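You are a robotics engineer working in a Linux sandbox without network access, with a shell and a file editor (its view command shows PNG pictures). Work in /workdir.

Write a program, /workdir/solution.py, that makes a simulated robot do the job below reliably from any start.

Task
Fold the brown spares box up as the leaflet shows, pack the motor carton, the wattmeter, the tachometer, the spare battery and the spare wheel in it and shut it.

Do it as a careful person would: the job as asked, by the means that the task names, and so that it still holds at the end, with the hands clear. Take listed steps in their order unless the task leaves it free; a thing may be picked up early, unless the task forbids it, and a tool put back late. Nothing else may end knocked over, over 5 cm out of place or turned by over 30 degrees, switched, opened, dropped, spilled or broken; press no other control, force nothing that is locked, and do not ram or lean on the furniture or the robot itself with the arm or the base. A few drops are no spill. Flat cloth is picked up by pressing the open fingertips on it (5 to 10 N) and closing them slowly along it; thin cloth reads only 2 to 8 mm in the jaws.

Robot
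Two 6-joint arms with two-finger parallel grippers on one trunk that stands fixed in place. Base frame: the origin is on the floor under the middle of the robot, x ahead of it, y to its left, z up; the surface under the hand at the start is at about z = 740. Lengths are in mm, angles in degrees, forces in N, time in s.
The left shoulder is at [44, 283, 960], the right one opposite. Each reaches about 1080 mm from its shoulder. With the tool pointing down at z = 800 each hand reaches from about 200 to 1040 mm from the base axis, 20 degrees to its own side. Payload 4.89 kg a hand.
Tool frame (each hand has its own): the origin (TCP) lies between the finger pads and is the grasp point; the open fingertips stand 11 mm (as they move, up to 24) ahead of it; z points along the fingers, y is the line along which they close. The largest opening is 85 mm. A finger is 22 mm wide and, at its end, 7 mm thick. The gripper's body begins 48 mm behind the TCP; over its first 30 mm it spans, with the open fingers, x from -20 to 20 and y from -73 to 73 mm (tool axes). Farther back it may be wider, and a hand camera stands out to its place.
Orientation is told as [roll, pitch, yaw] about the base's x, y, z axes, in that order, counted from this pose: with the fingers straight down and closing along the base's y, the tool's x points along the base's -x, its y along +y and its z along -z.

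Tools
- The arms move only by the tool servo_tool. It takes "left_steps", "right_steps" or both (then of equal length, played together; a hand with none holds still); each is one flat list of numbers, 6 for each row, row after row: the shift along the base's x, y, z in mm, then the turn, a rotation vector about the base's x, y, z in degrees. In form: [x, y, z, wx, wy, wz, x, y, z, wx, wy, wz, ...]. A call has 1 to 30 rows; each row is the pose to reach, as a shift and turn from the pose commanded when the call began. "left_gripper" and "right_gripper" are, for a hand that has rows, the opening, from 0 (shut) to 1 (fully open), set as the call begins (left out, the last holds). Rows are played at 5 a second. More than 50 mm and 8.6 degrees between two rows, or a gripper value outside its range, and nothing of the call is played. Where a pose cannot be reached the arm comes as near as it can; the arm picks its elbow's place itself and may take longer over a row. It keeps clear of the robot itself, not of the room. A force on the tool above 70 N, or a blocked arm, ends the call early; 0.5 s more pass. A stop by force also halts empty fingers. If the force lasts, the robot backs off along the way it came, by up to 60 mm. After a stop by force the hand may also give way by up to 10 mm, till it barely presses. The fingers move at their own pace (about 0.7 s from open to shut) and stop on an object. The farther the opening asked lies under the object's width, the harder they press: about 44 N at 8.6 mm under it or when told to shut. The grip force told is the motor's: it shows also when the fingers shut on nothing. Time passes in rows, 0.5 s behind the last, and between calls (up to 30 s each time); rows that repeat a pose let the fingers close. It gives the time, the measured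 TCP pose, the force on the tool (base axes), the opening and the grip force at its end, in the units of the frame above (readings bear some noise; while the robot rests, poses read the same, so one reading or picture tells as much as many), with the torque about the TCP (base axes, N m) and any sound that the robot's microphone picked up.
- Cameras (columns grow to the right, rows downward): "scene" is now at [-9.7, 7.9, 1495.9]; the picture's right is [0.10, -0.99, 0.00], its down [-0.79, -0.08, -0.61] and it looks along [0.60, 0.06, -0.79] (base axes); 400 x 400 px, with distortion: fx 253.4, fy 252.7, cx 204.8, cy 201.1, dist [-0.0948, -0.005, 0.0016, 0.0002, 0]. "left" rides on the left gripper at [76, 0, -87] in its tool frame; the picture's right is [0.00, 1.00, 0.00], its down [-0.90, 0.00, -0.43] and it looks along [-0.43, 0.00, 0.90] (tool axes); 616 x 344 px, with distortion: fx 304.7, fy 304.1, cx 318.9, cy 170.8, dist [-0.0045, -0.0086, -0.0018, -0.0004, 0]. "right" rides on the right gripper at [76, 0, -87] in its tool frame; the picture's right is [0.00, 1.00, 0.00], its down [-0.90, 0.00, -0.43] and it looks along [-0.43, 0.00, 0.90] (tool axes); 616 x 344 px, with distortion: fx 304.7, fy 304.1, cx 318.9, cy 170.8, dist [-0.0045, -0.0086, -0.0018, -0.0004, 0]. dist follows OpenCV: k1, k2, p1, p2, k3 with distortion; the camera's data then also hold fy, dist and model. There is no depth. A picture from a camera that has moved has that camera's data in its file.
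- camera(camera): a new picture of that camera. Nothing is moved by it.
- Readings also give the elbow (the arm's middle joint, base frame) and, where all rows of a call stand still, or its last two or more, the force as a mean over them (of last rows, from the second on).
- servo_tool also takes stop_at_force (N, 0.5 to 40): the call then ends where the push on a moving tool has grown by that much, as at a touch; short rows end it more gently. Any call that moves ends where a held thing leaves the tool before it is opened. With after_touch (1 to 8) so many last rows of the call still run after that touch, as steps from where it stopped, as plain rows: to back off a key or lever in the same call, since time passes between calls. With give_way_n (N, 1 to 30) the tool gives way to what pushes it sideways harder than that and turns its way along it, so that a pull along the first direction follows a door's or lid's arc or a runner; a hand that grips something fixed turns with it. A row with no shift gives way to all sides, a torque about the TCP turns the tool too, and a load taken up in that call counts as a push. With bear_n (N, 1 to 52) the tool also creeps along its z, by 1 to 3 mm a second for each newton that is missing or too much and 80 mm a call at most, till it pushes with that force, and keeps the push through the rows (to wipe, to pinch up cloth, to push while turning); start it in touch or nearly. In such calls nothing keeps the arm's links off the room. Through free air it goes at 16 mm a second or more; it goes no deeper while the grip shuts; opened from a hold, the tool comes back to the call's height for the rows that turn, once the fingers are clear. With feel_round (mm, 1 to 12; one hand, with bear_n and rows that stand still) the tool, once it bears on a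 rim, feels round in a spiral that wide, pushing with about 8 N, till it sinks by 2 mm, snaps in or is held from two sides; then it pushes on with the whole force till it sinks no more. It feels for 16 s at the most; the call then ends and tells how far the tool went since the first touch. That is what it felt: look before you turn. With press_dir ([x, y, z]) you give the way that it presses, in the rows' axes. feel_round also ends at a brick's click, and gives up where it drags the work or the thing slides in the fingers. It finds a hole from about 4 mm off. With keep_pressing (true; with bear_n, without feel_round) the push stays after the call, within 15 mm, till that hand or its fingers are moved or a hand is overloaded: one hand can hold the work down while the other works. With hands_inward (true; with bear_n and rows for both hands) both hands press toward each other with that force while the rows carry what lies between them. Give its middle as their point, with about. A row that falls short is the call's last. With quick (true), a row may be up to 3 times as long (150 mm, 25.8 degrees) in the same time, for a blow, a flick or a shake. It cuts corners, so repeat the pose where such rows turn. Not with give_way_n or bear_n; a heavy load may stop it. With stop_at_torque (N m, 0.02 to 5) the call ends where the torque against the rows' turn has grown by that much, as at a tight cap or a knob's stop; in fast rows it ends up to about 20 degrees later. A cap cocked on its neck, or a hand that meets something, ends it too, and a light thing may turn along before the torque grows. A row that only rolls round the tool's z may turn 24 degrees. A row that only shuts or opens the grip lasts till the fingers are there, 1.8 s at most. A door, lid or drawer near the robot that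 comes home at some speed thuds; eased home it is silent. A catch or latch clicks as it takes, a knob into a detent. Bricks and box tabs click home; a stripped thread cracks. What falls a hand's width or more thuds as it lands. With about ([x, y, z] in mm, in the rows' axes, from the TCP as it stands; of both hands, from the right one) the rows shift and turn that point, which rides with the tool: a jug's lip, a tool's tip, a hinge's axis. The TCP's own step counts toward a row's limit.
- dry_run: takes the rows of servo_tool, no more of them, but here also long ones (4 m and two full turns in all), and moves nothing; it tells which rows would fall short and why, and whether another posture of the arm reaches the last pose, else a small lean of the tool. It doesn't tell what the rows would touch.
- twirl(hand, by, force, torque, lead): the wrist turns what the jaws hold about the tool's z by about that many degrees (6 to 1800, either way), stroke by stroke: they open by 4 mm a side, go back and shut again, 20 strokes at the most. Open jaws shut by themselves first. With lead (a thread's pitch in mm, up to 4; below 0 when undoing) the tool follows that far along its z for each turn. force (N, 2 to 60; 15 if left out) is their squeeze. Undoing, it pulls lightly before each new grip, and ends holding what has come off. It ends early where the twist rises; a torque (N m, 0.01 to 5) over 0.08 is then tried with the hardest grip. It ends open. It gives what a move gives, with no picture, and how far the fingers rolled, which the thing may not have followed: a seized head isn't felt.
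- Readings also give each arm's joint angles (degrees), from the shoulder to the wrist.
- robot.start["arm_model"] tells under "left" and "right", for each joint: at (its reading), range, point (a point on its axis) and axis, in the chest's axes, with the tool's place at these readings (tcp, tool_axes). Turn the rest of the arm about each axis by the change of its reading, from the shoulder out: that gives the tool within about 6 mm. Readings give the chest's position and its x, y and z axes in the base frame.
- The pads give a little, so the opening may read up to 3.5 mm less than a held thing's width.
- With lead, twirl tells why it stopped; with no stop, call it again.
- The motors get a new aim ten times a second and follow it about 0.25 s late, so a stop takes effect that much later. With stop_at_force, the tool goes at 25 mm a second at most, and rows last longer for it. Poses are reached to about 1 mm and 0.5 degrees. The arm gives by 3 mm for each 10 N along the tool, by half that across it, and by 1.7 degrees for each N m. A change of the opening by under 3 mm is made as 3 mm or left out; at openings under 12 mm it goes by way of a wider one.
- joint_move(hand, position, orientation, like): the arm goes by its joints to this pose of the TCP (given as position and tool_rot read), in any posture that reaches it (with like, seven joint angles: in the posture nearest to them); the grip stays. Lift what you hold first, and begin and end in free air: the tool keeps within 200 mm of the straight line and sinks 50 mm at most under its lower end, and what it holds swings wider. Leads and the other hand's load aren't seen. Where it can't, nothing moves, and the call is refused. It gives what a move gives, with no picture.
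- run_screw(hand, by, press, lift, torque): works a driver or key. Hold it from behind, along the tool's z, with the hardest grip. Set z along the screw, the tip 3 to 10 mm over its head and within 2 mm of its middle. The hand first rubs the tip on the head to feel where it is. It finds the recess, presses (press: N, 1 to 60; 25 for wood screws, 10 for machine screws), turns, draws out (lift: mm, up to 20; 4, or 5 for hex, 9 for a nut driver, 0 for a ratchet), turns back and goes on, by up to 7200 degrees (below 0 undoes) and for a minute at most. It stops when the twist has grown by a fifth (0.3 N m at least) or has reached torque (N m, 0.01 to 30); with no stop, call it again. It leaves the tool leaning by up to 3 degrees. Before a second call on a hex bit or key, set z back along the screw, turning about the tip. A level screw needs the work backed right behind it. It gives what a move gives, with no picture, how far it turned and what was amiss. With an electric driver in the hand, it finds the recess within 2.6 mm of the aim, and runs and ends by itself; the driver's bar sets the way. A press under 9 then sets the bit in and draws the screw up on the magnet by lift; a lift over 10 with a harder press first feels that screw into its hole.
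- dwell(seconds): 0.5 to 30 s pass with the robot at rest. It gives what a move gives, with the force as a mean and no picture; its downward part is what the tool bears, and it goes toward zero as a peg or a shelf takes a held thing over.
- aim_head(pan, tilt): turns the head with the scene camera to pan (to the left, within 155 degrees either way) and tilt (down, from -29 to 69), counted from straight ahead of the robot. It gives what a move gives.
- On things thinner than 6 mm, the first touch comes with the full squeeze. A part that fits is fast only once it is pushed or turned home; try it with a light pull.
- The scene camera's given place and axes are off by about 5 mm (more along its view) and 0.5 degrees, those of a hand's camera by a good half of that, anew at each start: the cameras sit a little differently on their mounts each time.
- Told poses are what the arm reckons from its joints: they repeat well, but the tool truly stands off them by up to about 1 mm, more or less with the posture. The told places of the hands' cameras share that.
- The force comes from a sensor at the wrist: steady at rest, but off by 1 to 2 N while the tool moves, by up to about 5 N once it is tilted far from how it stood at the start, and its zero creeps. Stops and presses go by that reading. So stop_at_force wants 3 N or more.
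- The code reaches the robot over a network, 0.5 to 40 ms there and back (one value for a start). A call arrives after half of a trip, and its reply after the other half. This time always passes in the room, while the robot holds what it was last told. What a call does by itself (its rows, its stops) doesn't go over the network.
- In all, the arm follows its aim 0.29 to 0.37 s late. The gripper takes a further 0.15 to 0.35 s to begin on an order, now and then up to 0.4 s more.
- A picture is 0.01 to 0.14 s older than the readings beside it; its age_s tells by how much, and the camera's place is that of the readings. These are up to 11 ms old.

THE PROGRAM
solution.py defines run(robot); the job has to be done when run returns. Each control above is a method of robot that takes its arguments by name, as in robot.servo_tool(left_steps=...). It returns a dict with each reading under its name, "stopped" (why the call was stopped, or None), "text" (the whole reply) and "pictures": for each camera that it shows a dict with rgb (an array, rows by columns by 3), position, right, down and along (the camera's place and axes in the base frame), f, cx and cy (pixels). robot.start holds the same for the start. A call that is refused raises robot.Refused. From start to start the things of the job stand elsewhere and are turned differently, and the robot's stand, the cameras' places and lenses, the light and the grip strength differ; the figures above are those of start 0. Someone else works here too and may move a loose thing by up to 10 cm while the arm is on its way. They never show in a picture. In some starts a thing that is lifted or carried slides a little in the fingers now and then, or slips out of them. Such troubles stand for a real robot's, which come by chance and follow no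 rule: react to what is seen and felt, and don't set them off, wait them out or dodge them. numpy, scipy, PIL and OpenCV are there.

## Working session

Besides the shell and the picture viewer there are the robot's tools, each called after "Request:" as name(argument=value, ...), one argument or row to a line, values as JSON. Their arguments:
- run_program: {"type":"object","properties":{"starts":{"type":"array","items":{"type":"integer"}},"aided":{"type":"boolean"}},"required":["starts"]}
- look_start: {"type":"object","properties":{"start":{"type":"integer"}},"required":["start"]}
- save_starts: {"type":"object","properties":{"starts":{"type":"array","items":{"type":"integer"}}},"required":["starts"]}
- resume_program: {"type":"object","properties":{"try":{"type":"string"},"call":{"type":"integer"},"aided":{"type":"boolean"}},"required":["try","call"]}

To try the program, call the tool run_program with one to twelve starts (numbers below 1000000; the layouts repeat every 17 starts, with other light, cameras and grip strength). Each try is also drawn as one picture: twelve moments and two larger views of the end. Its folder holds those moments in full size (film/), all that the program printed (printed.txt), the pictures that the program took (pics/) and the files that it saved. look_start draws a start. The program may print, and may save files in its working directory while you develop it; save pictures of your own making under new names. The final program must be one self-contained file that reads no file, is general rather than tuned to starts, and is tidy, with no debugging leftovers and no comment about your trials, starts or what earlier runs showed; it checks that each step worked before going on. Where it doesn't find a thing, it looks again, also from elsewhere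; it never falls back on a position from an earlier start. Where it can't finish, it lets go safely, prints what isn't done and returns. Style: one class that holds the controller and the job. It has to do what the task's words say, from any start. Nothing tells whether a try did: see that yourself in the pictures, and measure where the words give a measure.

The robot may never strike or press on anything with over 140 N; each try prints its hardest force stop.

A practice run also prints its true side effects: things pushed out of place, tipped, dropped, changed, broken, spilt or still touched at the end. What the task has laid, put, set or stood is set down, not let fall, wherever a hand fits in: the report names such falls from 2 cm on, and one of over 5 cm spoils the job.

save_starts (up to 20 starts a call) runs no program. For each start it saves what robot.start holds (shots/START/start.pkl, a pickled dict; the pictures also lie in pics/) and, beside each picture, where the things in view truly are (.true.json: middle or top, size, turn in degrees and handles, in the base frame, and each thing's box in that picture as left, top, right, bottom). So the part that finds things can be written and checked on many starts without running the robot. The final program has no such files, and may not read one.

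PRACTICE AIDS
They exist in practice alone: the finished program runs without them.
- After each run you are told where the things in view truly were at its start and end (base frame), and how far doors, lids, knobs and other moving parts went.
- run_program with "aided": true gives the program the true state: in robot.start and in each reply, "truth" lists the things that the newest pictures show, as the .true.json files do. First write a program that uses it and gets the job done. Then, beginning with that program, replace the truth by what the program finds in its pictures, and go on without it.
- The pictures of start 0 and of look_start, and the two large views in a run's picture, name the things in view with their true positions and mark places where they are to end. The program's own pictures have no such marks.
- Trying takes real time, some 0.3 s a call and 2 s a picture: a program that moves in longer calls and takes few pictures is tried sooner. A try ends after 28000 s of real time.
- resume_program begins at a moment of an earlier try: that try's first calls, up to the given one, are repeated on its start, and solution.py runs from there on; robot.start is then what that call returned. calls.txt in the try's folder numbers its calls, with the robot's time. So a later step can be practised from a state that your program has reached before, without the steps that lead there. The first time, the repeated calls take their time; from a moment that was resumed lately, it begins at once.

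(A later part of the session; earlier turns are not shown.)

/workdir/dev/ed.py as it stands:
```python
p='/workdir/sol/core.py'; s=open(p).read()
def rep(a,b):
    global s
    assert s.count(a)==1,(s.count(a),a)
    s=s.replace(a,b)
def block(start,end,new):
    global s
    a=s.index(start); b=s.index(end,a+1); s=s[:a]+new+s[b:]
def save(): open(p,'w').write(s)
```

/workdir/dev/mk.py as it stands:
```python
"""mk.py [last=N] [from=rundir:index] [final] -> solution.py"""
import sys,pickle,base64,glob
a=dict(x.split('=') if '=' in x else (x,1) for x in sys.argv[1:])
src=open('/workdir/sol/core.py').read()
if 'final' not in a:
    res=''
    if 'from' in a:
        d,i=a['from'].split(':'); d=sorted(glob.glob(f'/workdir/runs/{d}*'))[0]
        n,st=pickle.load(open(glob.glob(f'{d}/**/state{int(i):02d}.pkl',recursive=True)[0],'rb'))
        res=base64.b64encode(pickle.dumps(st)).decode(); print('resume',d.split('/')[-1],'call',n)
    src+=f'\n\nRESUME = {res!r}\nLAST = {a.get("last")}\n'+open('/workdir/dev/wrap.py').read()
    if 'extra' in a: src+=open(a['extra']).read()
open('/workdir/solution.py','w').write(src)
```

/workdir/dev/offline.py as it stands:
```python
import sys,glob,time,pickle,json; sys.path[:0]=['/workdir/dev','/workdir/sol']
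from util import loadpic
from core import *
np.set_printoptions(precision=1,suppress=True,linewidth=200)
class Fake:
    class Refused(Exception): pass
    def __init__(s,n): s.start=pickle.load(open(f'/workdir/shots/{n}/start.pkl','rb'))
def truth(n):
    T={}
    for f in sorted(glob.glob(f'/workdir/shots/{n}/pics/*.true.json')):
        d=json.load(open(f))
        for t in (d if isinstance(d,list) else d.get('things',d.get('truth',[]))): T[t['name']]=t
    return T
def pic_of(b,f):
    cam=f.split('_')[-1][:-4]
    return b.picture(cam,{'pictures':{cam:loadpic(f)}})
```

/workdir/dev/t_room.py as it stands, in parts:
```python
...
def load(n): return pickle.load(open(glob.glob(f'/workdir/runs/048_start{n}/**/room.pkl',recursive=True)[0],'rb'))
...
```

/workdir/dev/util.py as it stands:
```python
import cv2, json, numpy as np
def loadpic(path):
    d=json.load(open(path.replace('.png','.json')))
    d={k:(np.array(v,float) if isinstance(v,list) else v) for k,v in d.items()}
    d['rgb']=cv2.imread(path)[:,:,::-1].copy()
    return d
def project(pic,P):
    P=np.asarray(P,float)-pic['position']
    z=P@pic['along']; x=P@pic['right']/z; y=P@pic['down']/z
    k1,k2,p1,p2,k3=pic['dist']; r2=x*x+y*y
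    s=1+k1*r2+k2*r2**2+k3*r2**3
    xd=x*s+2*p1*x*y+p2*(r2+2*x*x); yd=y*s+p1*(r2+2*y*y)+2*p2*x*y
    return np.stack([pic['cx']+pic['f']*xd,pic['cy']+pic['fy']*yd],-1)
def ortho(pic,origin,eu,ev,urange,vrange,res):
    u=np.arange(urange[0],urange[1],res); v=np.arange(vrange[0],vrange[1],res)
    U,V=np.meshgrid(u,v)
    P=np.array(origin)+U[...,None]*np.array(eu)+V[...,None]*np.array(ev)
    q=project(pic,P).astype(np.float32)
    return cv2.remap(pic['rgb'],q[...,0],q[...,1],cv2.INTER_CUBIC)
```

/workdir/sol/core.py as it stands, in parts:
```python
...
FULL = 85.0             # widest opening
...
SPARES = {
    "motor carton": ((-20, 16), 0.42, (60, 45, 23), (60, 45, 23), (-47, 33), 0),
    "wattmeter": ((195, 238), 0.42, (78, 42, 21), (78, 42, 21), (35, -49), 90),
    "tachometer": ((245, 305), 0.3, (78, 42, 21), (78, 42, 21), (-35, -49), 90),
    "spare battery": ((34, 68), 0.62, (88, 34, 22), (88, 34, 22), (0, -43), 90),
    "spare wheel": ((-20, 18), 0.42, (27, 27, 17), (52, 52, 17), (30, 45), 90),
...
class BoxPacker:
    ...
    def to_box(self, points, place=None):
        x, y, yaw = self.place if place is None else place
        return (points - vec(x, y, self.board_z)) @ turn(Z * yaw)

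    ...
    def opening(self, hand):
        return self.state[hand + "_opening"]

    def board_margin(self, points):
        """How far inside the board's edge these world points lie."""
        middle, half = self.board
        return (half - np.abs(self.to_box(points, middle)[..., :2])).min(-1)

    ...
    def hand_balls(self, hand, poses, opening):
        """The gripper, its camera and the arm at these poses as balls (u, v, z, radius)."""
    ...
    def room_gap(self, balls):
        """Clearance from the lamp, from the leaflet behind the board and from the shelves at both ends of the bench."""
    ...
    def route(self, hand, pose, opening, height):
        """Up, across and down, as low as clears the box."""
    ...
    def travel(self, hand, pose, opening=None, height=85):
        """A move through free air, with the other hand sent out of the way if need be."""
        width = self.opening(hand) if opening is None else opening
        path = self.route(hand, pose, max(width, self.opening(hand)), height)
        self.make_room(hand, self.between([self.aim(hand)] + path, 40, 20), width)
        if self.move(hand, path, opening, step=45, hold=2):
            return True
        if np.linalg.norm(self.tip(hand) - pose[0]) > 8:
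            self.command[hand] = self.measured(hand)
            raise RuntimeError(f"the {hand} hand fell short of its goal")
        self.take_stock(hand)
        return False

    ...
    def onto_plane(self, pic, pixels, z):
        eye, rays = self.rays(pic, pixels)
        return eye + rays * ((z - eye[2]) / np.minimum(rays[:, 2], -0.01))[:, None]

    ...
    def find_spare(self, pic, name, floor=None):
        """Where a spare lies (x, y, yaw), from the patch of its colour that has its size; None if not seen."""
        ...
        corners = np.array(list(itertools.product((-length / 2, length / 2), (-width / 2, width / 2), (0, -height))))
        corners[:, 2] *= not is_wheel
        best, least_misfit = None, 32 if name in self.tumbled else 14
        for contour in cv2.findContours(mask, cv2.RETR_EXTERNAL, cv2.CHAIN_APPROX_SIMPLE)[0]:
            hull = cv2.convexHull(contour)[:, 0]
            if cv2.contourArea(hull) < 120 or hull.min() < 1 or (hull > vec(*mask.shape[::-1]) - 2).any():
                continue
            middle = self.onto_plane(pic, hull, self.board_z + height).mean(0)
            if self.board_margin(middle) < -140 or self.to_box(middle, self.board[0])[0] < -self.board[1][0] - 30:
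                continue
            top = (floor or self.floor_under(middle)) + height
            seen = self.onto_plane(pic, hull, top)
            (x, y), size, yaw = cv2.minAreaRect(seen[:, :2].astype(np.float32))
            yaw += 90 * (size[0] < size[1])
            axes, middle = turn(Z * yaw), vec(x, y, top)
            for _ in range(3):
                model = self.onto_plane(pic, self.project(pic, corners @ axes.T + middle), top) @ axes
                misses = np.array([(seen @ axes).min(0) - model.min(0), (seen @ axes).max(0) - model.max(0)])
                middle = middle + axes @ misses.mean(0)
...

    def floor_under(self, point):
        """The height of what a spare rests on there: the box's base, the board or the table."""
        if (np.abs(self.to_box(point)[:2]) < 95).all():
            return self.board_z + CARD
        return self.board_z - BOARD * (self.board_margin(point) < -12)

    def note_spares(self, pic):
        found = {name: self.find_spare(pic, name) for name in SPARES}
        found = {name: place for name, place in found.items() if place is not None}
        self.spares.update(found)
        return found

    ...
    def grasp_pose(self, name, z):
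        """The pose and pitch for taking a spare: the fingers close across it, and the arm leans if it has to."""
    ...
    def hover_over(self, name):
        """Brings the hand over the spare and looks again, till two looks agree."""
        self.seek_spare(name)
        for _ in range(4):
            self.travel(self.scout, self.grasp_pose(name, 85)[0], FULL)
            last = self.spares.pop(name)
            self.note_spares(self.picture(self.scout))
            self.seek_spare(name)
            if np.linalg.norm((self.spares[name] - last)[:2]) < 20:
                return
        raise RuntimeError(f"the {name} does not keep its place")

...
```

```bash
cd /workdir && ls runs/054_start107/pics | head -80 | tr '\n' ' '; grep -h "SPARES" runs/05[04]_*/log.txt runs/049_*/log.txt | grep -oE "[a-z]{4}\[[^]]*\]e\[[^]]*\]" | python3 -c "
import sys,re
n=0
for l in sys.stdin:
    a=re.findall(r'-?\d+\.?\d*',l); a=list(map(float,a)); n+=1
    if max(abs(a[2]),abs(a[3]))>6: print(l.strip())
print(n)
"; grep -h GRASP runs/05[04]_*/log.txt runs/049_*/log.txt | awk '{print $NF}' | sort -n | head -20 | tr '\n' ' '
```

```text
000_left.json 000_left.png 000_right.json 000_right.png 000_scene.json 000_scene.png 002_right.json 002_right.png 005_right.json 005_right.png 007_right.json 007_right.png 010_right.json 010_right.png 012_right.json 012_right.png 020_left.json 020_left.png 023_left.json 023_left.png 025_left.json 025_left.png 028_left.json 028_left.png 030_left.json 030_left.png 033_left.json 033_left.png 037_right.json 037_right.png 043_right.json 043_right.png 060_right.json 060_right.png 063_left.json 063_left.png 067_left.json 067_left.png 069_left.json 069_left.png 071_left.json 071_left.png 074_right.json 074_right.png 076_right.json 076_right.png 085_right.json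 085_right.png 090_right.json 090_right.png 105_right.json 105_right.png 108_left.json 108_left.png 113_left.json 113_left.png 121_left.json 121_left.png 125_left.json 125_left.png 130_left.json 130_left.png 138_left.json 138_left.png 140_right.json 140_right.png 145_right.json 145_right.png 153_right.json 153_right.png 155_right.json 155_right.png 159_right.json 159_right.png 167_right.json 167_right.png 171_left.json 171_left.png 175_left.json 175_left.png watt[268.8 515.1]e[267.3 195.5 -87.5]
whee[109.6 496.5]e[188.9 274.9  89.7]
cart[-47.6  24.3]e[ -1.5 -11.2   2.7]
tach[-55.6 -51.6]e[-0.5 -6.1  1.3]
whee[ 51.1 535.2]e[126.9 280.9 -72.2]
batt[188.1 246.2]e[ 7.7 -9.1 -0.4]
batt[ -3.8 -53.4]e[-0.3 -6.2 -0.9]
batt[ -3.8 -53.9]e[-0.3 -6.7  0.7]
batt[154.4 279.9]e[-6.9 -0.5 -6.5]
cart[-48.8  23.1]e[-2.  -9.1  1.8]
whee[-24.4 263.8]e[  6.2  -0.9 -21.6]
whee[-24.  262.7]e[  6.6  -1.6 -24.9]
batt[ 12.4 -46.2]e[ 0.5 -6.4  0.4]
batt[ 12.5 -46.3]e[ 0.6 -6.5  0.3]
batt[ 12.6 -46.4]e[ 0.7 -6.4  0.2]
696
-81 -81 -81 -81 -14 -8 3 7 7 9 10 10 11 11 11 12 12 12 12 12 
```

```bash
cd /workdir && ls runs/054_start107/pics/*.png | sed 's/.*\///' | tail -22 | tr '\n' ' '; grep -n "whee\[ 51.1 535.2" runs/0[45]*/log.txt | cut -c1-250;  grep -B3 -A3 -hE "GRASP.*room -(14|8)$" runs/05[04]_*/log.txt runs/049_*/log.txt | cut -c1-200; grep -lE "GRASP.*room -(14|8)$" runs/05[04]_*/log.txt runs/049_*/log.txt
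```

```text
226_right.png 234_right.png 238_right.png 246_right.png 259_right.png 263_right.png 276_right.png 279_right.png 284_right.png 298_right.png 300_right.png 304_right.png 318_right.png 320_right.png 325_right.png 334_right.png 340_left.png 342_left.png 348_left.png 355_left.png 361_right.png 364_right.png runs/049_start11/log.txt:30:    SPARES cart[ 89.5 353.9]e[-1.3 -0.9 -1.4] watt[ -1. 353.]e[-1.7 -2.   0. ] batt[ 67.9 254.8]e[-3.5 -2.3 -0. ] whee[ 51.1 535.2]e[126.9 280.9 -72.2]
327 747.9 hover_over     L tip[180.9 255.5  90.3] F[ 0.6  0.8 -0.9] o85.1 | err[-0.5  1.4  0.1] tilt0 BW=36 FW=90 IW=95 LFE=90 LLW=94 L=3 LF=69 RLW=94 WT=84
328 PIC left
    SPARES batt[181.4 204.1]e[-0.1 -4.  -0.3]
    GRASP [181.4 204.1  85. ] [-94.4   0.   -0. ] room -14
329 750.1 hover_over     L tip[182.  204.6  85.5] F[ 0.6 -0.  -0.5] o85.1 | err[-0.5  1.4  0.1] tilt0 FW=90 IW=95 LFE=90 LLW=94 LS=89 L=3 LF=69 RLW=94 WT=84
330 PIC left
    SPARES batt[181.3 205.2]e[-0.2 -2.9 -0.5]
    GRASP [183.6 203.8  -3.8] [ 86.4  -9.  -14.4] room -8
332 758.1 pick_spare     L tip[183.8 202.9  79.7] F[ 0.6 -0.1 -0.6] o54.3 | err[-0.5  1.4  0.1] tilt0 FW=90 IW=95 LFE=90 LLW=94 LS=89 L=3 LF=69 RLW=94 WT=84
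333 759.6 pick_spare     L tip[183.7 203.8  24.4] F[ 1.   0.1 -0.5] o54.3 | err[-0.5  1.4  0.1] tilt0 FW=90 IW=95 LFE=90 LLW=94 LS=89 L=3 LF=69 RLW=94 WT=84
334 761.4 pick_spare     L tip[183.1 203.7   6.1] F[ 1.2 -0.4  1.3] o54.3 stopped in row 6 (left hand): the force on the tool changed by as much as was asked; the commanded pose now li | err[-0.5  1.4
runs/049_start14/log.txt
```

```bash
cd /workdir && python3 dev/mont.py runs/054_start107 2 1 340_left 342_left 348_left 355_left; cat dev/mont.py
```

```text
['002_right', '005_right', '007_right', '010_right', '012_right', '020_left', '023_left', '025_left', '028_left', '030_left', '033_left', '037_right', '043_right', '060_right', '063_left', '067_left', '069_left', '071_left', '074_right', '076_right', '085_right', '090_right', '105_right', '108_left', '113_left', '121_left', '125_left', '130_left', '138_left', '140_right', '145_right', '153_right', '155_right', '159_right', '167_right', '171_left', '175_left', '223_right', '226_right', '234_right', '238_right', '246_right', '259_right', '263_right', '276_right', '279_right', '284_right', '298_right', '300_right', '304_right', '318_right', '320_right', '325_right', '334_right', '340_left', '342_left', '348_left', '355_left', '361_right', '364_right']
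import sys,glob,cv2,numpy as np,os
# usage: mont.py run_dir cols scale item...   item: substring/glob of pic names, or index range a:b over all pics
d=sys.argv[1]; 
if not os.path.isdir(d): d=sorted(glob.glob(f'/workdir/runs/{int(d):03d}_*'))[0]
cols=int(sys.argv[2]); sc=float(sys.argv[3])
allf=sorted(f for f in glob.glob(d+'/pics/*.png') if not os.path.basename(f).startswith('000'))
fs=[]
for a in sys.argv[4:] or [':']:
    if ':' in a:
        i,j=a.split(':'); fs+=allf[int(i) if i else None:int(j) if j else None]
    else: fs+=[f for f in allf if a in os.path.basename(f)]
ims=[]
for f in fs:
    im=cv2.imread(f)
    if im.shape[0]==400: im=cv2.resize(im[90:313],(616,344),interpolation=cv2.INTER_CUBIC)
    im=cv2.convertScaleAbs(im,alpha=1.3)
    im=cv2.resize(im,None,fx=sc,fy=sc,interpolation=cv2.INTER_CUBIC if sc>1 else cv2.INTER_AREA)
    cv2.putText(im,os.path.basename(f)[:-4],(4,14),0,0.5,(0,255,255),1); ims.append(im)
while len(ims)%cols: ims.append(np.zeros_like(ims[0]))
cv2.imwrite('/workdir/pics/m.png',np.vstack([np.hstack(ims[i:i+cols]) for i in range(0,len(ims),cols)]))
print([os.path.basename(f)[:-4] for f in allf])
```

View /workdir/pics/m.png

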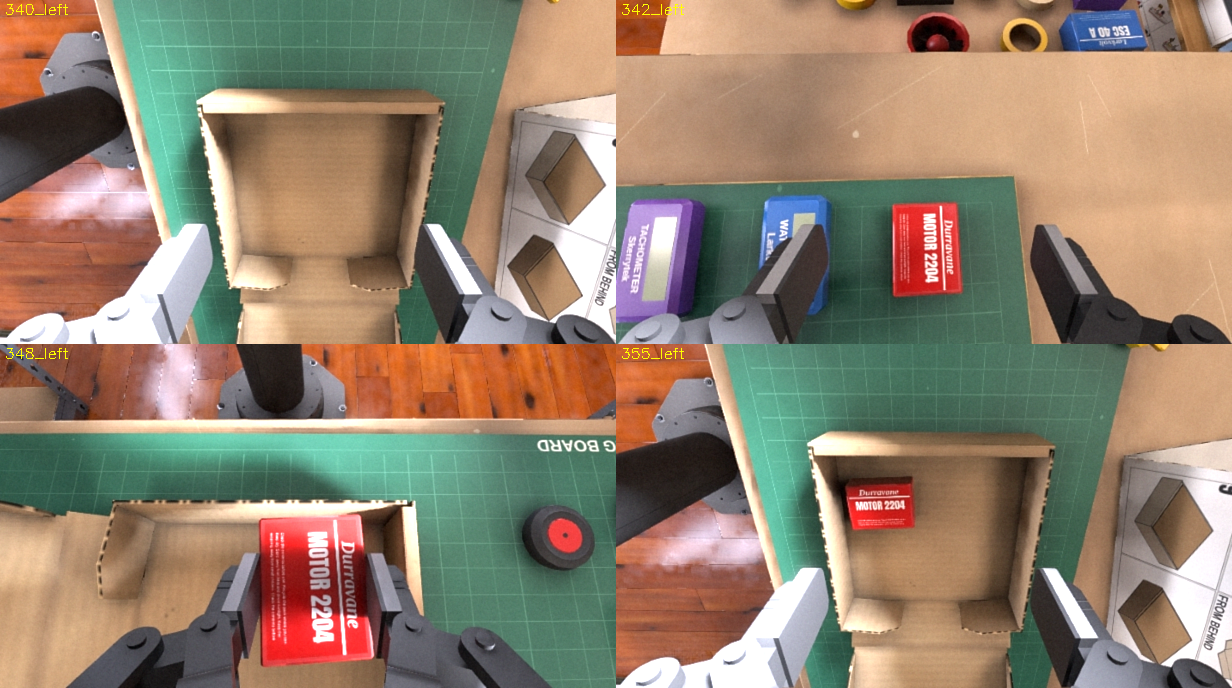

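```bash
cd /workdir && python3 - <<'E'
exec(open('/workdir/dev/ed.py').read())
rep("""            if self.board_margin(middle) < -140 or self.to_box(middle, self.board[0])[0] < -self.board[1][0] - 30:
                continue
""","""            if not self.near_board(middle):
                continue
""")
rep("""    def floor_under(self, point):""","""    def near_board(self, point):
        \"\"\"Whether a world point is on the board or on the table round it; like things on the shelves are no spares.\"\"\"
        middle, (half_width, half_length) = self.board
        u, v, _ = self.to_box(point, middle)
        return -30 - half_width < u < half_width + 140 and abs(v) < half_length + 65

    def floor_under(self, point):""")
rep("""        found = {name: self.find_spare(pic, name) for name in SPARES}
        found = {name: place for name, place in found.items() if place is not None}
""","""        found = {name: self.find_spare(pic, name) for name in SPARES}
        found = {name: place for name, place in found.items()
                 if place is not None and np.linalg.norm((place - self.spares.get(name, place))[:2]) < 130}
""")
rep("""        width = self.opening(hand) if opening is None else opening
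        path = self.route(""","""        width = self.opening(hand) if opening is None else opening
        if self.board and self.room_gap(self.hand_balls(hand, [pose], width)) < -30:
            raise RuntimeError(f"the {hand} hand has no room at its goal")
        path = self.route(""")
rep("""        for _ in range(4):
            self.travel(self.scout, self.grasp_pose(name, 85)[0], FULL)
            last = self.spares.pop(name)
""","""        for _ in range(4):
            pose, _ = self.grasp_pose(name, 85)
            last = self.spares.pop(name)
            self.travel(self.scout, pose, FULL)
""")
save()
E
cat dev/dryall.sh; cat > /tmp/t.py <<'E'
exec(open('/workdir/dev/offline.py').read())
import os
# where does the table end?
for run,f,st in (('054_start107','342_left',19),):
    b=BoxPacker(Fake(5)); n,s=pickle.load(open(f'/workdir/runs/{run}/state{st:02d}.pkl','rb')); b.__dict__.update(s)
    pic=pic_of(b,f'/workdir/runs/{run}/pics/{f}.png')
    for z in (740,776): print(b.to_box(b.onto_plane(pic,np.array([[100,54],[300,54],[500,54]]),z),b.board[0]))
    print(b.board, b.to_box(b.onto_plane(pic,np.array([[100,182],[390,177]]),755),b.board[0]))
    b.spares={}
    print(b.note_spares(pic))
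E
python3 /tmp/t.py
```

```text
cd /workdir/dev; for l in "0 1 2 3 4 5 6 7 8" "9 10 11 12 13 14 15 16"; do OMP_NUM_THREADS=1 python3 dry.py $l 2>&1 | grep -v '^     \|The box is' | sed -E 's/look for the lamp:l ROOM[^|]*\| //; s/\| (cart|watt|tach|whee|batt)\[[^|]*//g; s/time [0-9]* cpu [0-9]* //' | cut -c1-1200 > /tmp/dry_${l:0:1}.txt & done; wait; cat /tmp/dry_0.txt /tmp/dry_9.txt
[[-85.2 574.5 -15. ]
 [ 95.4 574.4 -15. ]
 [293.9 575.  -15. ]]
[[-60.2 548.8  21. ]
 [ 94.5 548.7  21. ]
 [264.6 549.3  21. ]]
(array([670.5,  14.1,  -0.4]), array([169.2, 448.1])) [[-60.2 451.9   0. ]
 [164.6 449.5   0. ]]
{'motor carton': array([770.7, 410.2,  89.1])}
```

```bash
cd /workdir && time bash dev/dryall.sh | cut -c1-400
```

```text
0 | | stay | way1 | pack the spare battery:l ROOM -7 ball 17 [237. 245. 260.] | shut the lid: something keeps the lid from going down
1 | | stay | way1 | shut the lid: something keeps the lid from going down
2 | | to[-55. -59.]+0 | stay | way-1 | to[-55.  46.]+0 | shut the lid: something keeps the lid from going down
3 | | stay | way-1 | to[-19.  61.]+0 | shut the lid: something keeps the lid from going down
4 | | to[-31.  16.]+0 | way1 | to[-55.  31.]+0 | shut the lid: something keeps the lid from going down
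5 | | to[-7. 16.]+0 | stay | way1 | to[-7. 76.]+0 | shut the lid: something keeps the lid from going down
6 | | to[-55.  16.]+0 | stay | way1 | to[-55.  76.]+0 | shut the lid: something keeps the lid from going down
7 | | to[-55. -14.]+0 | stay | way-1 | to[-55.  61.]+0 | shut the lid: something keeps the lid from going down
8 | | stay | way1 | shut the lid: something keeps the lid from going down
9 | | to[-55. -29.]+0 | way-1 | to[-55.  16.]+0 | shut the lid: something keeps the lid from going down
10 | | to[ 5. 31.]+0 | way1 | stay | shut the lid: something keeps the lid from going down
11 | | to[-55. -59.]+0 | stay | way-1 | to[-55.  61.]+0 | shut the lid: something keeps the lid from going down
12 | | to[-19.   1.]+0 | way-1 | to[-19.  31.]+0 | shut the lid: something keeps the lid from going down
13 | | to[-55. -59.]+0 | stay | way-1 | to[-55.  61.]+0 | shut the lid: something keeps the lid from going down
14 | | stay | way1 | shut the lid: something keeps the lid from going down
15 | | to[-19. -14.]+0 | way-1 | to[-31.  31.]+0 | shut the lid: something keeps the lid from going down
16 | | to[-115.  181.]+27 | aside[ 111. -401.] | aside[   1. -401.] | aside[ -99. -401.] | way-1 | to[-115.  211.]+27 | shut the lid: something keeps the lid from going down
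real	0m47.419s
user	1m32.012s
sys	0m0.296s
```

```bash
cd /workdir && cp sol/core.py sol/core_055.py && python3 dev/mk.py
```

```text
(no output)
```

Request:
run_program(
  starts=[124,120,121,123,125,130],
  aided=true,
)

```text
start 124: the program ran to its end; ended at 866 s after 387 calls; force stops 0; side effects: none; picture: runs/055_start124/film.png
truly, at the start (base frame, mm): brown spares box middle [677.0, 57.0, 756.0], turned 180.0 degrees; motor carton middle [769.0, 410.0, 766.0], turned -90.0 degrees; brown spares box inside top [677.0, 56.0, 758.0], turned 180.0 degrees; wattmeter middle [679.0, 410.0, 765.0], turned -90.0 degrees; tachometer middle [589.0, 411.0, 765.0], turned -90.0 degrees; spare battery middle [827.0, 286.0, 766.0], turned -32.0 degrees; spare wheel middle [599.0, 313.0, 763.0], turned -90.0 degrees; brown spares box right side middle [558.0, 58.0, 756.0], turned to 0.0 degrees (shut 90.0, open 0.0); brown spares box right back ear middle [558.0, -64.0, 756.0], turned to 0.0 degrees (shut 90.0, open 0.0); brown spares box right front ear middle [559.0, 181.0, 756.0], turned to -0.0 degrees (shut 90.0, open 0.0); packing board middle [671.0, 16.0, 747.0], turned -90.0 degrees; brown spares box back wall middle [676.0, -66.0, 756.0], turned to -0.0 degrees (shut 90.0, open 0.0); brown spares box right lid wing middle [567.0, -187.0, 756.0], turned to 0.0 degrees (shut 90.0, open 0.0); brown spares box inner wall middle [678.0, 240.0, 756.0], turned to 0.0 degrees (shut 90.0, open 0.0); brown spares box front wall middle [678.0, 180.0, 756.0], turned to -0.0 degrees (shut 90.0, open 0.0); brown spares box wall top middle [678.0, 210.0, 756.0], turned to -0.0 degrees (shut 90.0, open 0.0)
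truly, at the end (base frame, mm): brown spares box middle [677.0, 97.0, 756.0], turned 179.0 degrees; motor carton middle [629.0, 129.0, 769.0], turned 0.0 degrees; brown spares box inside top [677.0, 95.0, 758.0], turned 179.0 degrees; wattmeter middle [735.0, 48.0, 768.0], turned -90.0 degrees; tachometer middle [622.0, 49.0, 768.0], turned -92.0 degrees; spare battery middle [678.0, 50.0, 769.0], turned -91.0 degrees; spare wheel middle [709.0, 140.0, 766.0], turned -120.0 degrees; brown spares box wall top middle [678.0, 191.0, 810.0], turned to 84.1 degrees (shut 90.0, open 0.0); brown spares box lid middle [677.0, 90.0, 808.0], turned to 92.3 degrees (shut 90.0, open 0.0); brown spares box front wall middle [678.0, 194.0, 783.0], turned to 89.5 degrees (shut 90.0, open 0.0); brown spares box inner wall middle [678.0, 187.0, 784.0], turned to 95.0 degrees (shut 90.0, open 0.0); brown spares box lid flap middle [678.0, 182.0, 785.0], turned to 87.6 degrees (shut 90.0, open 0.0); brown spares box left lid wing middle [763.0, 93.0, 788.0], turned to 93.7 degrees (shut 90.0, open 0.0); brown spares box right lid wing middle [591.0, 95.0, 788.0], turned to 92.4 degrees (shut 90.0, open 0.0); brown spares box left side middle [769.0, 96.0, 783.0], turned to 89.4 degrees (shut 90.0, open 0.0); brown spares box right side middle [586.0, 98.0, 783.0], turned to 89.4 degrees (shut 90.0, open 0.0)
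truly, parts that move: brown spares box right side turns from 90 (shut) to 0 (open) degrees: 0 at the start, 0 to 146.5 on the way, 89.4 at the end; brown spares box right back ear turns from 90 (shut) to 0 (open) degrees: 0 at the start, -27.9 to 147.9 on the way, 84.7 at the end; brown spares box right front ear turns from 90 (shut) to 0 (open) degrees: -0 at the start, -27.9 to 147.7 on the way, 89.6 at the end; brown spares box back wall turns from 90 (shut) to 0 (open) degrees: -0 at the start, -0.1 to 90.5 on the way, 34.4 at the end; brown spares box right lid wing turns from 90 (shut) to 0 (open) degrees: 0 at the start, 0 to 158.2 on the way, 92.4 at the end; brown spares box inner wall turns from 90 (shut) to 0 (open) degrees: 0 at the start, 0 to 121.1 on the way, 95 at the end; brown spares box front wall turns from 90 (shut) to 0 (open) degrees: -0 at the start, -0 to 93.1 on the way, 89.5 at the end; brown spares box wall top turns from 90 (shut) to 0 (open) degrees: -0 at the start, -0 to 84.7 on the way, 84.1 at the end
The box is folded, packed and shut.
t=866

start 120: the program ran to its end; ended at 846 s after 375 calls; force stops 0; side effects: none; picture: runs/055_start120/film.png
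truly, at the start (base frame, mm): brown spares box middle [640.0, -114.0, 756.0], turned 179.0 degrees; motor carton middle [733.0, 239.0, 766.0], turned -91.0 degrees; brown spares box inside top [640.0, -115.0, 758.0], turned 179.0 degrees; wattmeter middle [643.0, 240.0, 765.0], turned -91.0 degrees; tachometer middle [553.0, 240.0, 765.0], turned -91.0 degrees; spare battery middle [736.0, 128.0, 766.0], turned -178.0 degrees; spare wheel middle [562.0, 142.0, 763.0], turned -91.0 degrees; brown spares box right side middle [522.0, -113.0, 756.0], turned to 0.0 degrees (shut 90.0, open 0.0); brown spares box right front ear middle [523.0, 10.0, 756.0], turned to -0.0 degrees (shut 90.0, open 0.0); packing board middle [635.0, -155.0, 747.0], turned -91.0 degrees; brown spares box front wall middle [641.0, 10.0, 756.0], turned to -0.0 degrees (shut 90.0, open 0.0); brown spares box right back ear middle [521.0, -235.0, 756.0], turned to 0.0 degrees (shut 90.0, open 0.0); brown spares box wall top middle [641.0, 39.0, 756.0], turned to -0.0 degrees (shut 90.0, open 0.0); brown spares box back wall middle [639.0, -237.0, 756.0], turned to -0.0 degrees (shut 90.0, open 0.0); brown spares box inner wall middle [642.0, 69.0, 756.0], turned to 0.0 degrees (shut 90.0, open 0.0); brown spares box left side middle [758.0, -115.0, 756.0], turned to 0.0 degrees (shut 90.0, open 0.0)
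truly, at the end (base frame, mm): brown spares box middle [656.0, -121.0, 756.0], turned 180.0 degrees; motor carton middle [612.0, -88.0, 769.0], turned 0.0 degrees; brown spares box inside top [656.0, -122.0, 758.0], turned 180.0 degrees; wattmeter middle [712.0, -166.0, 768.0], turned 91.0 degrees; tachometer middle [599.0, -165.0, 768.0], turned 89.0 degrees; spare battery middle [656.0, -165.0, 769.0], turned 90.0 degrees; spare wheel middle [686.0, -76.0, 766.0], turned -121.0 degrees; brown spares box wall top middle [656.0, -27.0, 810.0], turned to 84.5 degrees (shut 90.0, open 0.0); brown spares box lid middle [656.0, -128.0, 808.0], turned to 93.4 degrees (shut 90.0, open 0.0); brown spares box front wall middle [656.0, -24.0, 783.0], turned to 89.5 degrees (shut 90.0, open 0.0); brown spares box inner wall middle [656.0, -31.0, 784.0], turned to 94.7 degrees (shut 90.0, open 0.0); brown spares box lid flap middle [656.0, -35.0, 784.0], turned to 86.4 degrees (shut 90.0, open 0.0); brown spares box right lid wing middle [570.0, -125.0, 787.0], turned to 92.8 degrees (shut 90.0, open 0.0); brown spares box left lid wing middle [741.0, -125.0, 787.0], turned to 94.2 degrees (shut 90.0, open 0.0); brown spares box right side middle [564.0, -121.0, 783.0], turned to 89.5 degrees (shut 90.0, open 0.0); brown spares box left side middle [747.0, -121.0, 783.0], turned to 89.5 degrees (shut 90.0, open 0.0)
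truly, parts that move: brown spares box right side turns from 90 (shut) to 0 (open) degrees: 0 at the start, 0 to 146.8 on the way, 89.5 at the end; brown spares box right front ear turns from 90 (shut) to 0 (open) degrees: -0 at the start, -27.9 to 149.6 on the way, 89.6 at the end; brown spares box front wall turns from 90 (shut) to 0 (open) degrees: -0 at the start, -0 to 93.4 on the way, 89.5 at the end; brown spares box right back ear turns from 90 (shut) to 0 (open) degrees: 0 at the start, -27.9 to 147.1 on the way, 84.5 at the end; brown spares box wall top turns from 90 (shut) to 0 (open) degrees: -0 at the start, -0 to 86.4 on the way, 84.5 at the end; brown spares box back wall turns from 90 (shut) to 0 (open) degrees: -0 at the start, -0 to 90.5 on the way, 35.9 at the end; brown spares box inner wall turns from 90 (shut) to 0 (open) degrees: 0 at the start, 0 to 120.4 on the way, 94.7 at the end; brown spares box left side turns from 90 (shut) to 0 (open) degrees: 0 at the start, 0 to 146.5 on the way, 89.5 at the end
The box is folded, packed and shut.
t=846

start 121: the program ran to its end; ended at 865 s after 396 calls; force stops 0; side effects: none; picture: runs/055_start121/film.png
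truly, at the start (base frame, mm): brown spares box middle [735.0, -49.0, 756.0], turned -179.0 degrees; motor carton middle [818.0, 306.0, 766.0], turned -89.0 degrees; brown spares box inside top [735.0, -50.0, 758.0], turned -179.0 degrees; wattmeter middle [728.0, 304.0, 765.0], turned -89.0 degrees; tachometer middle [638.0, 303.0, 765.0], turned -89.0 degrees; spare battery middle [890.0, 234.0, 766.0], turned -61.0 degrees; spare wheel middle [650.0, 205.0, 763.0], turned -89.0 degrees; brown spares box right side middle [617.0, -51.0, 756.0], turned to 0.0 degrees (shut 90.0, open 0.0); brown spares box right back ear middle [619.0, -174.0, 756.0], turned to 0.0 degrees (shut 90.0, open 0.0); brown spares box right front ear middle [615.0, 71.0, 756.0], turned to -0.0 degrees (shut 90.0, open 0.0); brown spares box back wall middle [737.0, -172.0, 756.0], turned to -0.0 degrees (shut 90.0, open 0.0); packing board middle [731.0, -91.0, 747.0], turned -89.0 degrees; brown spares box right lid wing middle [632.0, -296.0, 756.0], turned to 0.0 degrees (shut 90.0, open 0.0); brown spares box front wall middle [733.0, 74.0, 756.0], turned to -0.0 degrees (shut 90.0, open 0.0); brown spares box lid middle [740.0, -290.0, 756.0], turned to 0.0 degrees (shut 90.0, open 0.0); brown spares box wall top middle [732.0, 104.0, 756.0], turned to -0.0 degrees (shut 90.0, open 0.0)
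truly, at the end (base frame, mm): brown spares box middle [686.0, -48.0, 756.0], turned -179.0 degrees; motor carton middle [637.0, -15.0, 769.0], turned -178.0 degrees; brown spares box inside top [686.0, -50.0, 758.0], turned -179.0 degrees; wattmeter middle [744.0, -97.0, 768.0], turned -88.0 degrees; tachometer middle [630.0, -99.0, 768.0], turned -89.0 degrees; spare battery middle [686.0, -87.0, 769.0], turned 91.0 degrees; spare wheel middle [715.0, -4.0, 766.0], turned -120.0 degrees; brown spares box wall top middle [684.0, 45.0, 810.0], turned to 86.2 degrees (shut 90.0, open 0.0); brown spares box lid middle [686.0, -55.0, 807.0], turned to 93.5 degrees (shut 90.0, open 0.0); brown spares box front wall middle [684.0, 49.0, 783.0], turned to 89.5 degrees (shut 90.0, open 0.0); brown spares box inner wall middle [684.0, 41.0, 784.0], turned to 93.0 degrees (shut 90.0, open 0.0); brown spares box left lid wing middle [772.0, -50.0, 787.0], turned to 94.7 degrees (shut 90.0, open 0.0); brown spares box right lid wing middle [601.0, -54.0, 787.0], turned to 93.5 degrees (shut 90.0, open 0.0); brown spares box left side middle [778.0, -46.0, 783.0], turned to 89.5 degrees (shut 90.0, open 0.0); brown spares box right side middle [595.0, -50.0, 783.0], turned to 89.5 degrees (shut 90.0, open 0.0); brown spares box back wall middle [688.0, -146.0, 783.0], turned to 87.7 degrees (shut 90.0, open 0.0)
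truly, parts that move: brown spares box right side turns from 90 (shut) to 0 (open) degrees: 0 at the start, 0 to 147.8 on the way, 89.5 at the end; brown spares box right back ear turns from 90 (shut) to 0 (open) degrees: 0 at the start, -31.9 to 147.9 on the way, 84.9 at the end; brown spares box right front ear turns from 90 (shut) to 0 (open) degrees: -0 at the start, -32 to 147.4 on the way, 89.6 at the end; brown spares box back wall turns from 90 (shut) to 0 (open) degrees: -0 at the start, -0.1 to 90.5 on the way, 87.7 at the end; brown spares box right lid wing turns from 90 (shut) to 0 (open) degrees: 0 at the start, 0 to 160.3 on the way, 93.5 at the end; brown spares box front wall turns from 90 (shut) to 0 (open) degrees: -0 at the start, -0 to 92.6 on the way, 89.5 at the end; brown spares box lid turns from 90 (shut) to 0 (open) degrees: 0 at the start, -0.1 to 93.5 on the way, 93.5 at the end; brown spares box wall top turns from 90 (shut) to 0 (open) degrees: -0 at the start, -0 to 87.3 on the way, 86.2 at the end
The box is folded, packed and shut.
t=865

start 123: the program ran to its end; ended at 864 s after 395 calls; force stops 0; side effects: none; picture: runs/055_start123/film.png
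truly, at the start (base frame, mm): brown spares box middle [696.0, -43.0, 756.0], turned -180.0 degrees; motor carton middle [783.0, 311.0, 766.0], turned -90.0 degrees; brown spares box inside top [696.0, -45.0, 758.0], turned -180.0 degrees; wattmeter middle [693.0, 310.0, 765.0], turned -90.0 degrees; tachometer middle [603.0, 309.0, 765.0], turned -90.0 degrees; spare battery middle [871.0, 191.0, 761.0], turned 80.0 degrees; spare wheel middle [614.0, 211.0, 763.0], turned -90.0 degrees; brown spares box right side middle [577.0, -44.0, 756.0], turned to 0.0 degrees (shut 90.0, open 0.0); brown spares box right back ear middle [579.0, -167.0, 756.0], turned to 0.0 degrees (shut 90.0, open 0.0); brown spares box right front ear middle [577.0, 78.0, 756.0], turned to -0.0 degrees (shut 90.0, open 0.0); packing board middle [691.0, -85.0, 747.0], turned -90.0 degrees; brown spares box back wall middle [697.0, -167.0, 756.0], turned to -0.0 degrees (shut 90.0, open 0.0); brown spares box front wall middle [695.0, 80.0, 756.0], turned to -0.0 degrees (shut 90.0, open 0.0); brown spares box wall top middle [694.0, 110.0, 756.0], turned to 0.0 degrees (shut 90.0, open 0.0); brown spares box right lid wing middle [590.0, -289.0, 756.0], turned to 0.0 degrees (shut 90.0, open 0.0); brown spares box inner wall middle [694.0, 139.0, 756.0], turned to 0.0 degrees (shut 90.0, open 0.0)
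truly, at the end (base frame, mm): brown spares box middle [647.0, -63.0, 756.0], turned -180.0 degrees; motor carton middle [600.0, -28.0, 769.0], turned -180.0 degrees; brown spares box inside top [647.0, -65.0, 758.0], turned -180.0 degrees; wattmeter middle [704.0, -109.0, 768.0], turned -88.0 degrees; tachometer middle [592.0, -111.0, 768.0], turned -91.0 degrees; spare battery middle [652.0, -98.0, 775.0], turned 90.0 degrees; spare wheel middle [677.0, -19.0, 766.0], turned -120.0 degrees; brown spares box wall top middle [647.0, 30.0, 810.0], turned to 84.3 degrees (shut 90.0, open 0.0); brown spares box lid middle [647.0, -70.0, 808.0], turned to 93.2 degrees (shut 90.0, open 0.0); brown spares box front wall middle [647.0, 34.0, 783.0], turned to 89.5 degrees (shut 90.0, open 0.0); brown spares box inner wall middle [647.0, 26.0, 784.0], turned to 94.9 degrees (shut 90.0, open 0.0); brown spares box lid flap middle [647.0, 22.0, 784.0], turned to 86.7 degrees (shut 90.0, open 0.0); brown spares box left lid wing middle [732.0, -67.0, 787.0], turned to 94.4 degrees (shut 90.0, open 0.0); brown spares box right lid wing middle [561.0, -67.0, 787.0], turned to 91.8 degrees (shut 90.0, open 0.0); brown spares box left side middle [739.0, -63.0, 783.0], turned to 89.5 degrees (shut 90.0, open 0.0); brown spares box right side middle [555.0, -63.0, 783.0], turned to 89.5 degrees (shut 90.0, open 0.0)
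truly, parts that move: brown spares box right side turns from 90 (shut) to 0 (open) degrees: 0 at the start, 0 to 146.8 on the way, 89.5 at the end; brown spares box right back ear turns from 90 (shut) to 0 (open) degrees: 0 at the start, -27.9 to 148.8 on the way, 84.9 at the end; brown spares box right front ear turns from 90 (shut) to 0 (open) degrees: -0 at the start, -27.9 to 147.2 on the way, 89.6 at the end; brown spares box back wall turns from 90 (shut) to 0 (open) degrees: -0 at the start, -0.1 to 90.5 on the way, 36 at the end; brown spares box front wall turns from 90 (shut) to 0 (open) degrees: -0 at the start, -0 to 92.7 on the way, 89.5 at the end; brown spares box wall top turns from 90 (shut) to 0 (open) degrees: 0 at the start, 0 to 85.5 on the way, 84.3 at the end; brown spares box right lid wing turns from 90 (shut) to 0 (open) degrees: 0 at the start, 0 to 157.4 on the way, 91.8 at the end; brown spares box inner wall turns from 90 (shut) to 0 (open) degrees: 0 at the start, 0 to 121.8 on the way, 94.9 at the end
The box is folded, packed and shut.
t=864

start 125: the program ran to its end; ended at 841 s after 390 calls; force stops 0; side effects: none; picture: runs/055_start125/film.png
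truly, at the start (base frame, mm): brown spares box middle [735.0, 26.0, 756.0], turned 180.0 degrees; motor carton middle [826.0, 379.0, 766.0], turned -90.0 degrees; brown spares box inside top [735.0, 25.0, 758.0], turned 180.0 degrees; wattmeter middle [736.0, 380.0, 765.0], turned -90.0 degrees; tachometer middle [646.0, 380.0, 765.0], turned -90.0 degrees; spare battery middle [824.0, 288.0, 766.0], turned -104.0 degrees; spare wheel middle [656.0, 282.0, 763.0], turned -90.0 degrees; brown spares box right back ear middle [616.0, -96.0, 756.0], turned to 0.0 degrees (shut 90.0, open 0.0); brown spares box right side middle [617.0, 27.0, 756.0], turned to 0.0 degrees (shut 90.0, open 0.0); brown spares box right lid wing middle [626.0, -218.0, 756.0], turned to 0.0 degrees (shut 90.0, open 0.0); brown spares box back wall middle [734.0, -97.0, 756.0], turned to -0.0 degrees (shut 90.0, open 0.0); packing board middle [730.0, -15.0, 747.0], turned -90.0 degrees; brown spares box lid middle [734.0, -215.0, 756.0], turned to 0.0 degrees (shut 90.0, open 0.0); brown spares box right front ear middle [617.0, 149.0, 756.0], turned to -0.0 degrees (shut 90.0, open 0.0); brown spares box front wall middle [735.0, 150.0, 756.0], turned to -0.0 degrees (shut 90.0, open 0.0); brown spares box left back ear middle [852.0, -97.0, 756.0], turned to 0.0 degrees (shut 90.0, open 0.0)
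truly, at the end (base frame, mm): brown spares box middle [687.0, 65.0, 756.0], turned 180.0 degrees; motor carton middle [643.0, 98.0, 769.0], turned 0.0 degrees; brown spares box inside top [687.0, 63.0, 758.0], turned 180.0 degrees; wattmeter middle [744.0, 16.0, 768.0], turned -89.0 degrees; tachometer middle [630.0, 17.0, 768.0], turned -92.0 degrees; spare battery middle [686.0, 21.0, 769.0], turned -90.0 degrees; spare wheel middle [717.0, 107.0, 766.0], turned -121.0 degrees; brown spares box wall top middle [687.0, 159.0, 810.0], turned to 84.2 degrees (shut 90.0, open 0.0); brown spares box lid middle [687.0, 58.0, 808.0], turned to 93.5 degrees (shut 90.0, open 0.0); brown spares box front wall middle [687.0, 162.0, 783.0], turned to 89.5 degrees (shut 90.0, open 0.0); brown spares box inner wall middle [687.0, 155.0, 784.0], turned to 95.0 degrees (shut 90.0, open 0.0); brown spares box left lid wing middle [772.0, 61.0, 787.0], turned to 94.0 degrees (shut 90.0, open 0.0); brown spares box right lid wing middle [601.0, 62.0, 787.0], turned to 92.8 degrees (shut 90.0, open 0.0); brown spares box left side middle [778.0, 65.0, 783.0], turned to 89.5 degrees (shut 90.0, open 0.0); brown spares box right side middle [595.0, 66.0, 783.0], turned to 89.5 degrees (shut 90.0, open 0.0); brown spares box back wall middle [686.0, -33.0, 783.0], turned to 87.7 degrees (shut 90.0, open 0.0)
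truly, parts that move: brown spares box right back ear turns from 90 (shut) to 0 (open) degrees: 0 at the start, -27.9 to 147.8 on the way, 84.5 at the end; brown spares box right side turns from 90 (shut) to 0 (open) degrees: 0 at the start, 0 to 147 on the way, 89.5 at the end; brown spares box right lid wing turns from 90 (shut) to 0 (open) degrees: 0 at the start, 0 to 159.1 on the way, 92.8 at the end; brown spares box back wall turns from 90 (shut) to 0 (open) degrees: -0 at the start, -0 to 90.5 on the way, 87.7 at the end; brown spares box lid turns from 90 (shut) to 0 (open) degrees: 0 at the start, -0.7 to 93.5 on the way, 93.5 at the end; brown spares box right front ear turns from 90 (shut) to 0 (open) degrees: -0 at the start, -28 to 147.8 on the way, 89.6 at the end; brown spares box front wall turns from 90 (shut) to 0 (open) degrees: -0 at the start, -0 to 93 on the way, 89.5 at the end; brown spares box left back ear turns from 90 (shut) to 0 (open) degrees: 0 at the start, -24.9 to 146.1 on the way, 84.1 at the end
The box is folded, packed and shut.
t=841

start 130: the program ran to its end; ended at 944 s after 431 calls; force stops 0; side effects: none; picture: runs/055_start130/film.png
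truly, at the start (base frame, mm): brown spares box middle [744.0, -6.0, 756.0], turned -179.0 degrees; motor carton middle [830.0, 349.0, 766.0], turned -89.0 degrees; brown spares box inside top [744.0, -7.0, 758.0], turned -179.0 degrees; wattmeter middle [740.0, 348.0, 765.0], turned -89.0 degrees; tachometer middle [650.0, 346.0, 765.0], turned -89.0 degrees; spare battery middle [812.0, 251.0, 766.0], turned -173.0 degrees; spare wheel middle [661.0, 248.0, 763.0], turned -89.0 degrees; brown spares box right back ear middle [628.0, -130.0, 756.0], turned to 0.0 degrees (shut 90.0, open 0.0); brown spares box right side middle [626.0, -7.0, 756.0], turned to 0.0 degrees (shut 90.0, open 0.0); brown spares box right lid wing middle [640.0, -252.0, 756.0], turned to 0.0 degrees (shut 90.0, open 0.0); brown spares box back wall middle [746.0, -129.0, 756.0], turned to -0.0 degrees (shut 90.0, open 0.0); brown spares box inner wall middle [742.0, 177.0, 756.0], turned to 0.0 degrees (shut 90.0, open 0.0); brown spares box right front ear middle [625.0, 115.0, 756.0], turned to -0.0 degrees (shut 90.0, open 0.0); packing board middle [740.0, -48.0, 747.0], turned -89.0 degrees; brown spares box wall top middle [742.0, 147.0, 756.0], turned to -0.0 degrees (shut 90.0, open 0.0); brown spares box lid middle [748.0, -247.0, 756.0], turned to 0.0 degrees (shut 90.0, open 0.0)
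truly, at the end (base frame, mm): brown spares box middle [685.0, 1.0, 756.0], turned -171.0 degrees; motor carton middle [637.0, 24.0, 769.0], turned 11.0 degrees; brown spares box inside top [685.0, -1.0, 758.0], turned -171.0 degrees; wattmeter middle [735.0, -29.0, 768.0], turned 101.0 degrees; tachometer middle [635.0, -58.0, 768.0], turned -81.0 degrees; spare battery middle [690.0, -42.0, 769.0], turned 99.0 degrees; spare wheel middle [707.0, 50.0, 766.0], turned -119.0 degrees; brown spares box wall top middle [669.0, 93.0, 810.0], turned to 84.3 degrees (shut 90.0, open 0.0); brown spares box lid middle [686.0, -5.0, 808.0], turned to 92.4 degrees (shut 90.0, open 0.0); brown spares box front wall middle [669.0, 97.0, 783.0], turned to 89.5 degrees (shut 90.0, open 0.0); brown spares box inner wall middle [670.0, 90.0, 784.0], turned to 94.9 degrees (shut 90.0, open 0.0); brown spares box lid flap middle [671.0, 85.0, 785.0], turned to 87.6 degrees (shut 90.0, open 0.0); brown spares box right lid wing middle [600.0, -16.0, 787.0], turned to 92.4 degrees (shut 90.0, open 0.0); brown spares box left lid wing middle [770.0, 12.0, 787.0], turned to 93.7 degrees (shut 90.0, open 0.0); brown spares box right side middle [594.0, -14.0, 783.0], turned to 89.4 degrees (shut 90.0, open 0.0); brown spares box left side middle [775.0, 16.0, 783.0], turned to 89.4 degrees (shut 90.0, open 0.0)
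truly, parts that move: brown spares box right back ear turns from 90 (shut) to 0 (open) degrees: 0 at the start, -26.9 to 147.8 on the way, 84.4 at the end; brown spares box right side turns from 90 (shut) to 0 (open) degrees: 0 at the start, 0 to 146 on the way, 89.4 at the end; brown spares box right lid wing turns from 90 (shut) to 0 (open) degrees: 0 at the start, 0 to 158.1 on the way, 92.4 at the end; brown spares box back wall turns from 90 (shut) to 0 (open) degrees: -0 at the start, -0 to 90.5 on the way, 34.6 at the end; brown spares box inner wall turns from 90 (shut) to 0 (open) degrees: 0 at the start, 0 to 120.9 on the way, 94.9 at the end; brown spares box right front ear turns from 90 (shut) to 0 (open) degrees: -0 at the start, -26.9 to 150 on the way, 89.6 at the end; brown spares box wall top turns from 90 (shut) to 0 (open) degrees: -0 at the start, -0 to 84.9 on the way, 84.3 at the end; brown spares box lid turns from 90 (shut) to 0 (open) degrees: 0 at the start, -0.1 to 92.4 on the way, 92.4 at the end
Trying to pack the wattmeter: the wattmeter was not gripped squarely.
Trying to pack the wattmeter: the wattmeter slipped from the fingers.
The box is folded, packed and shut.
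t=944
```

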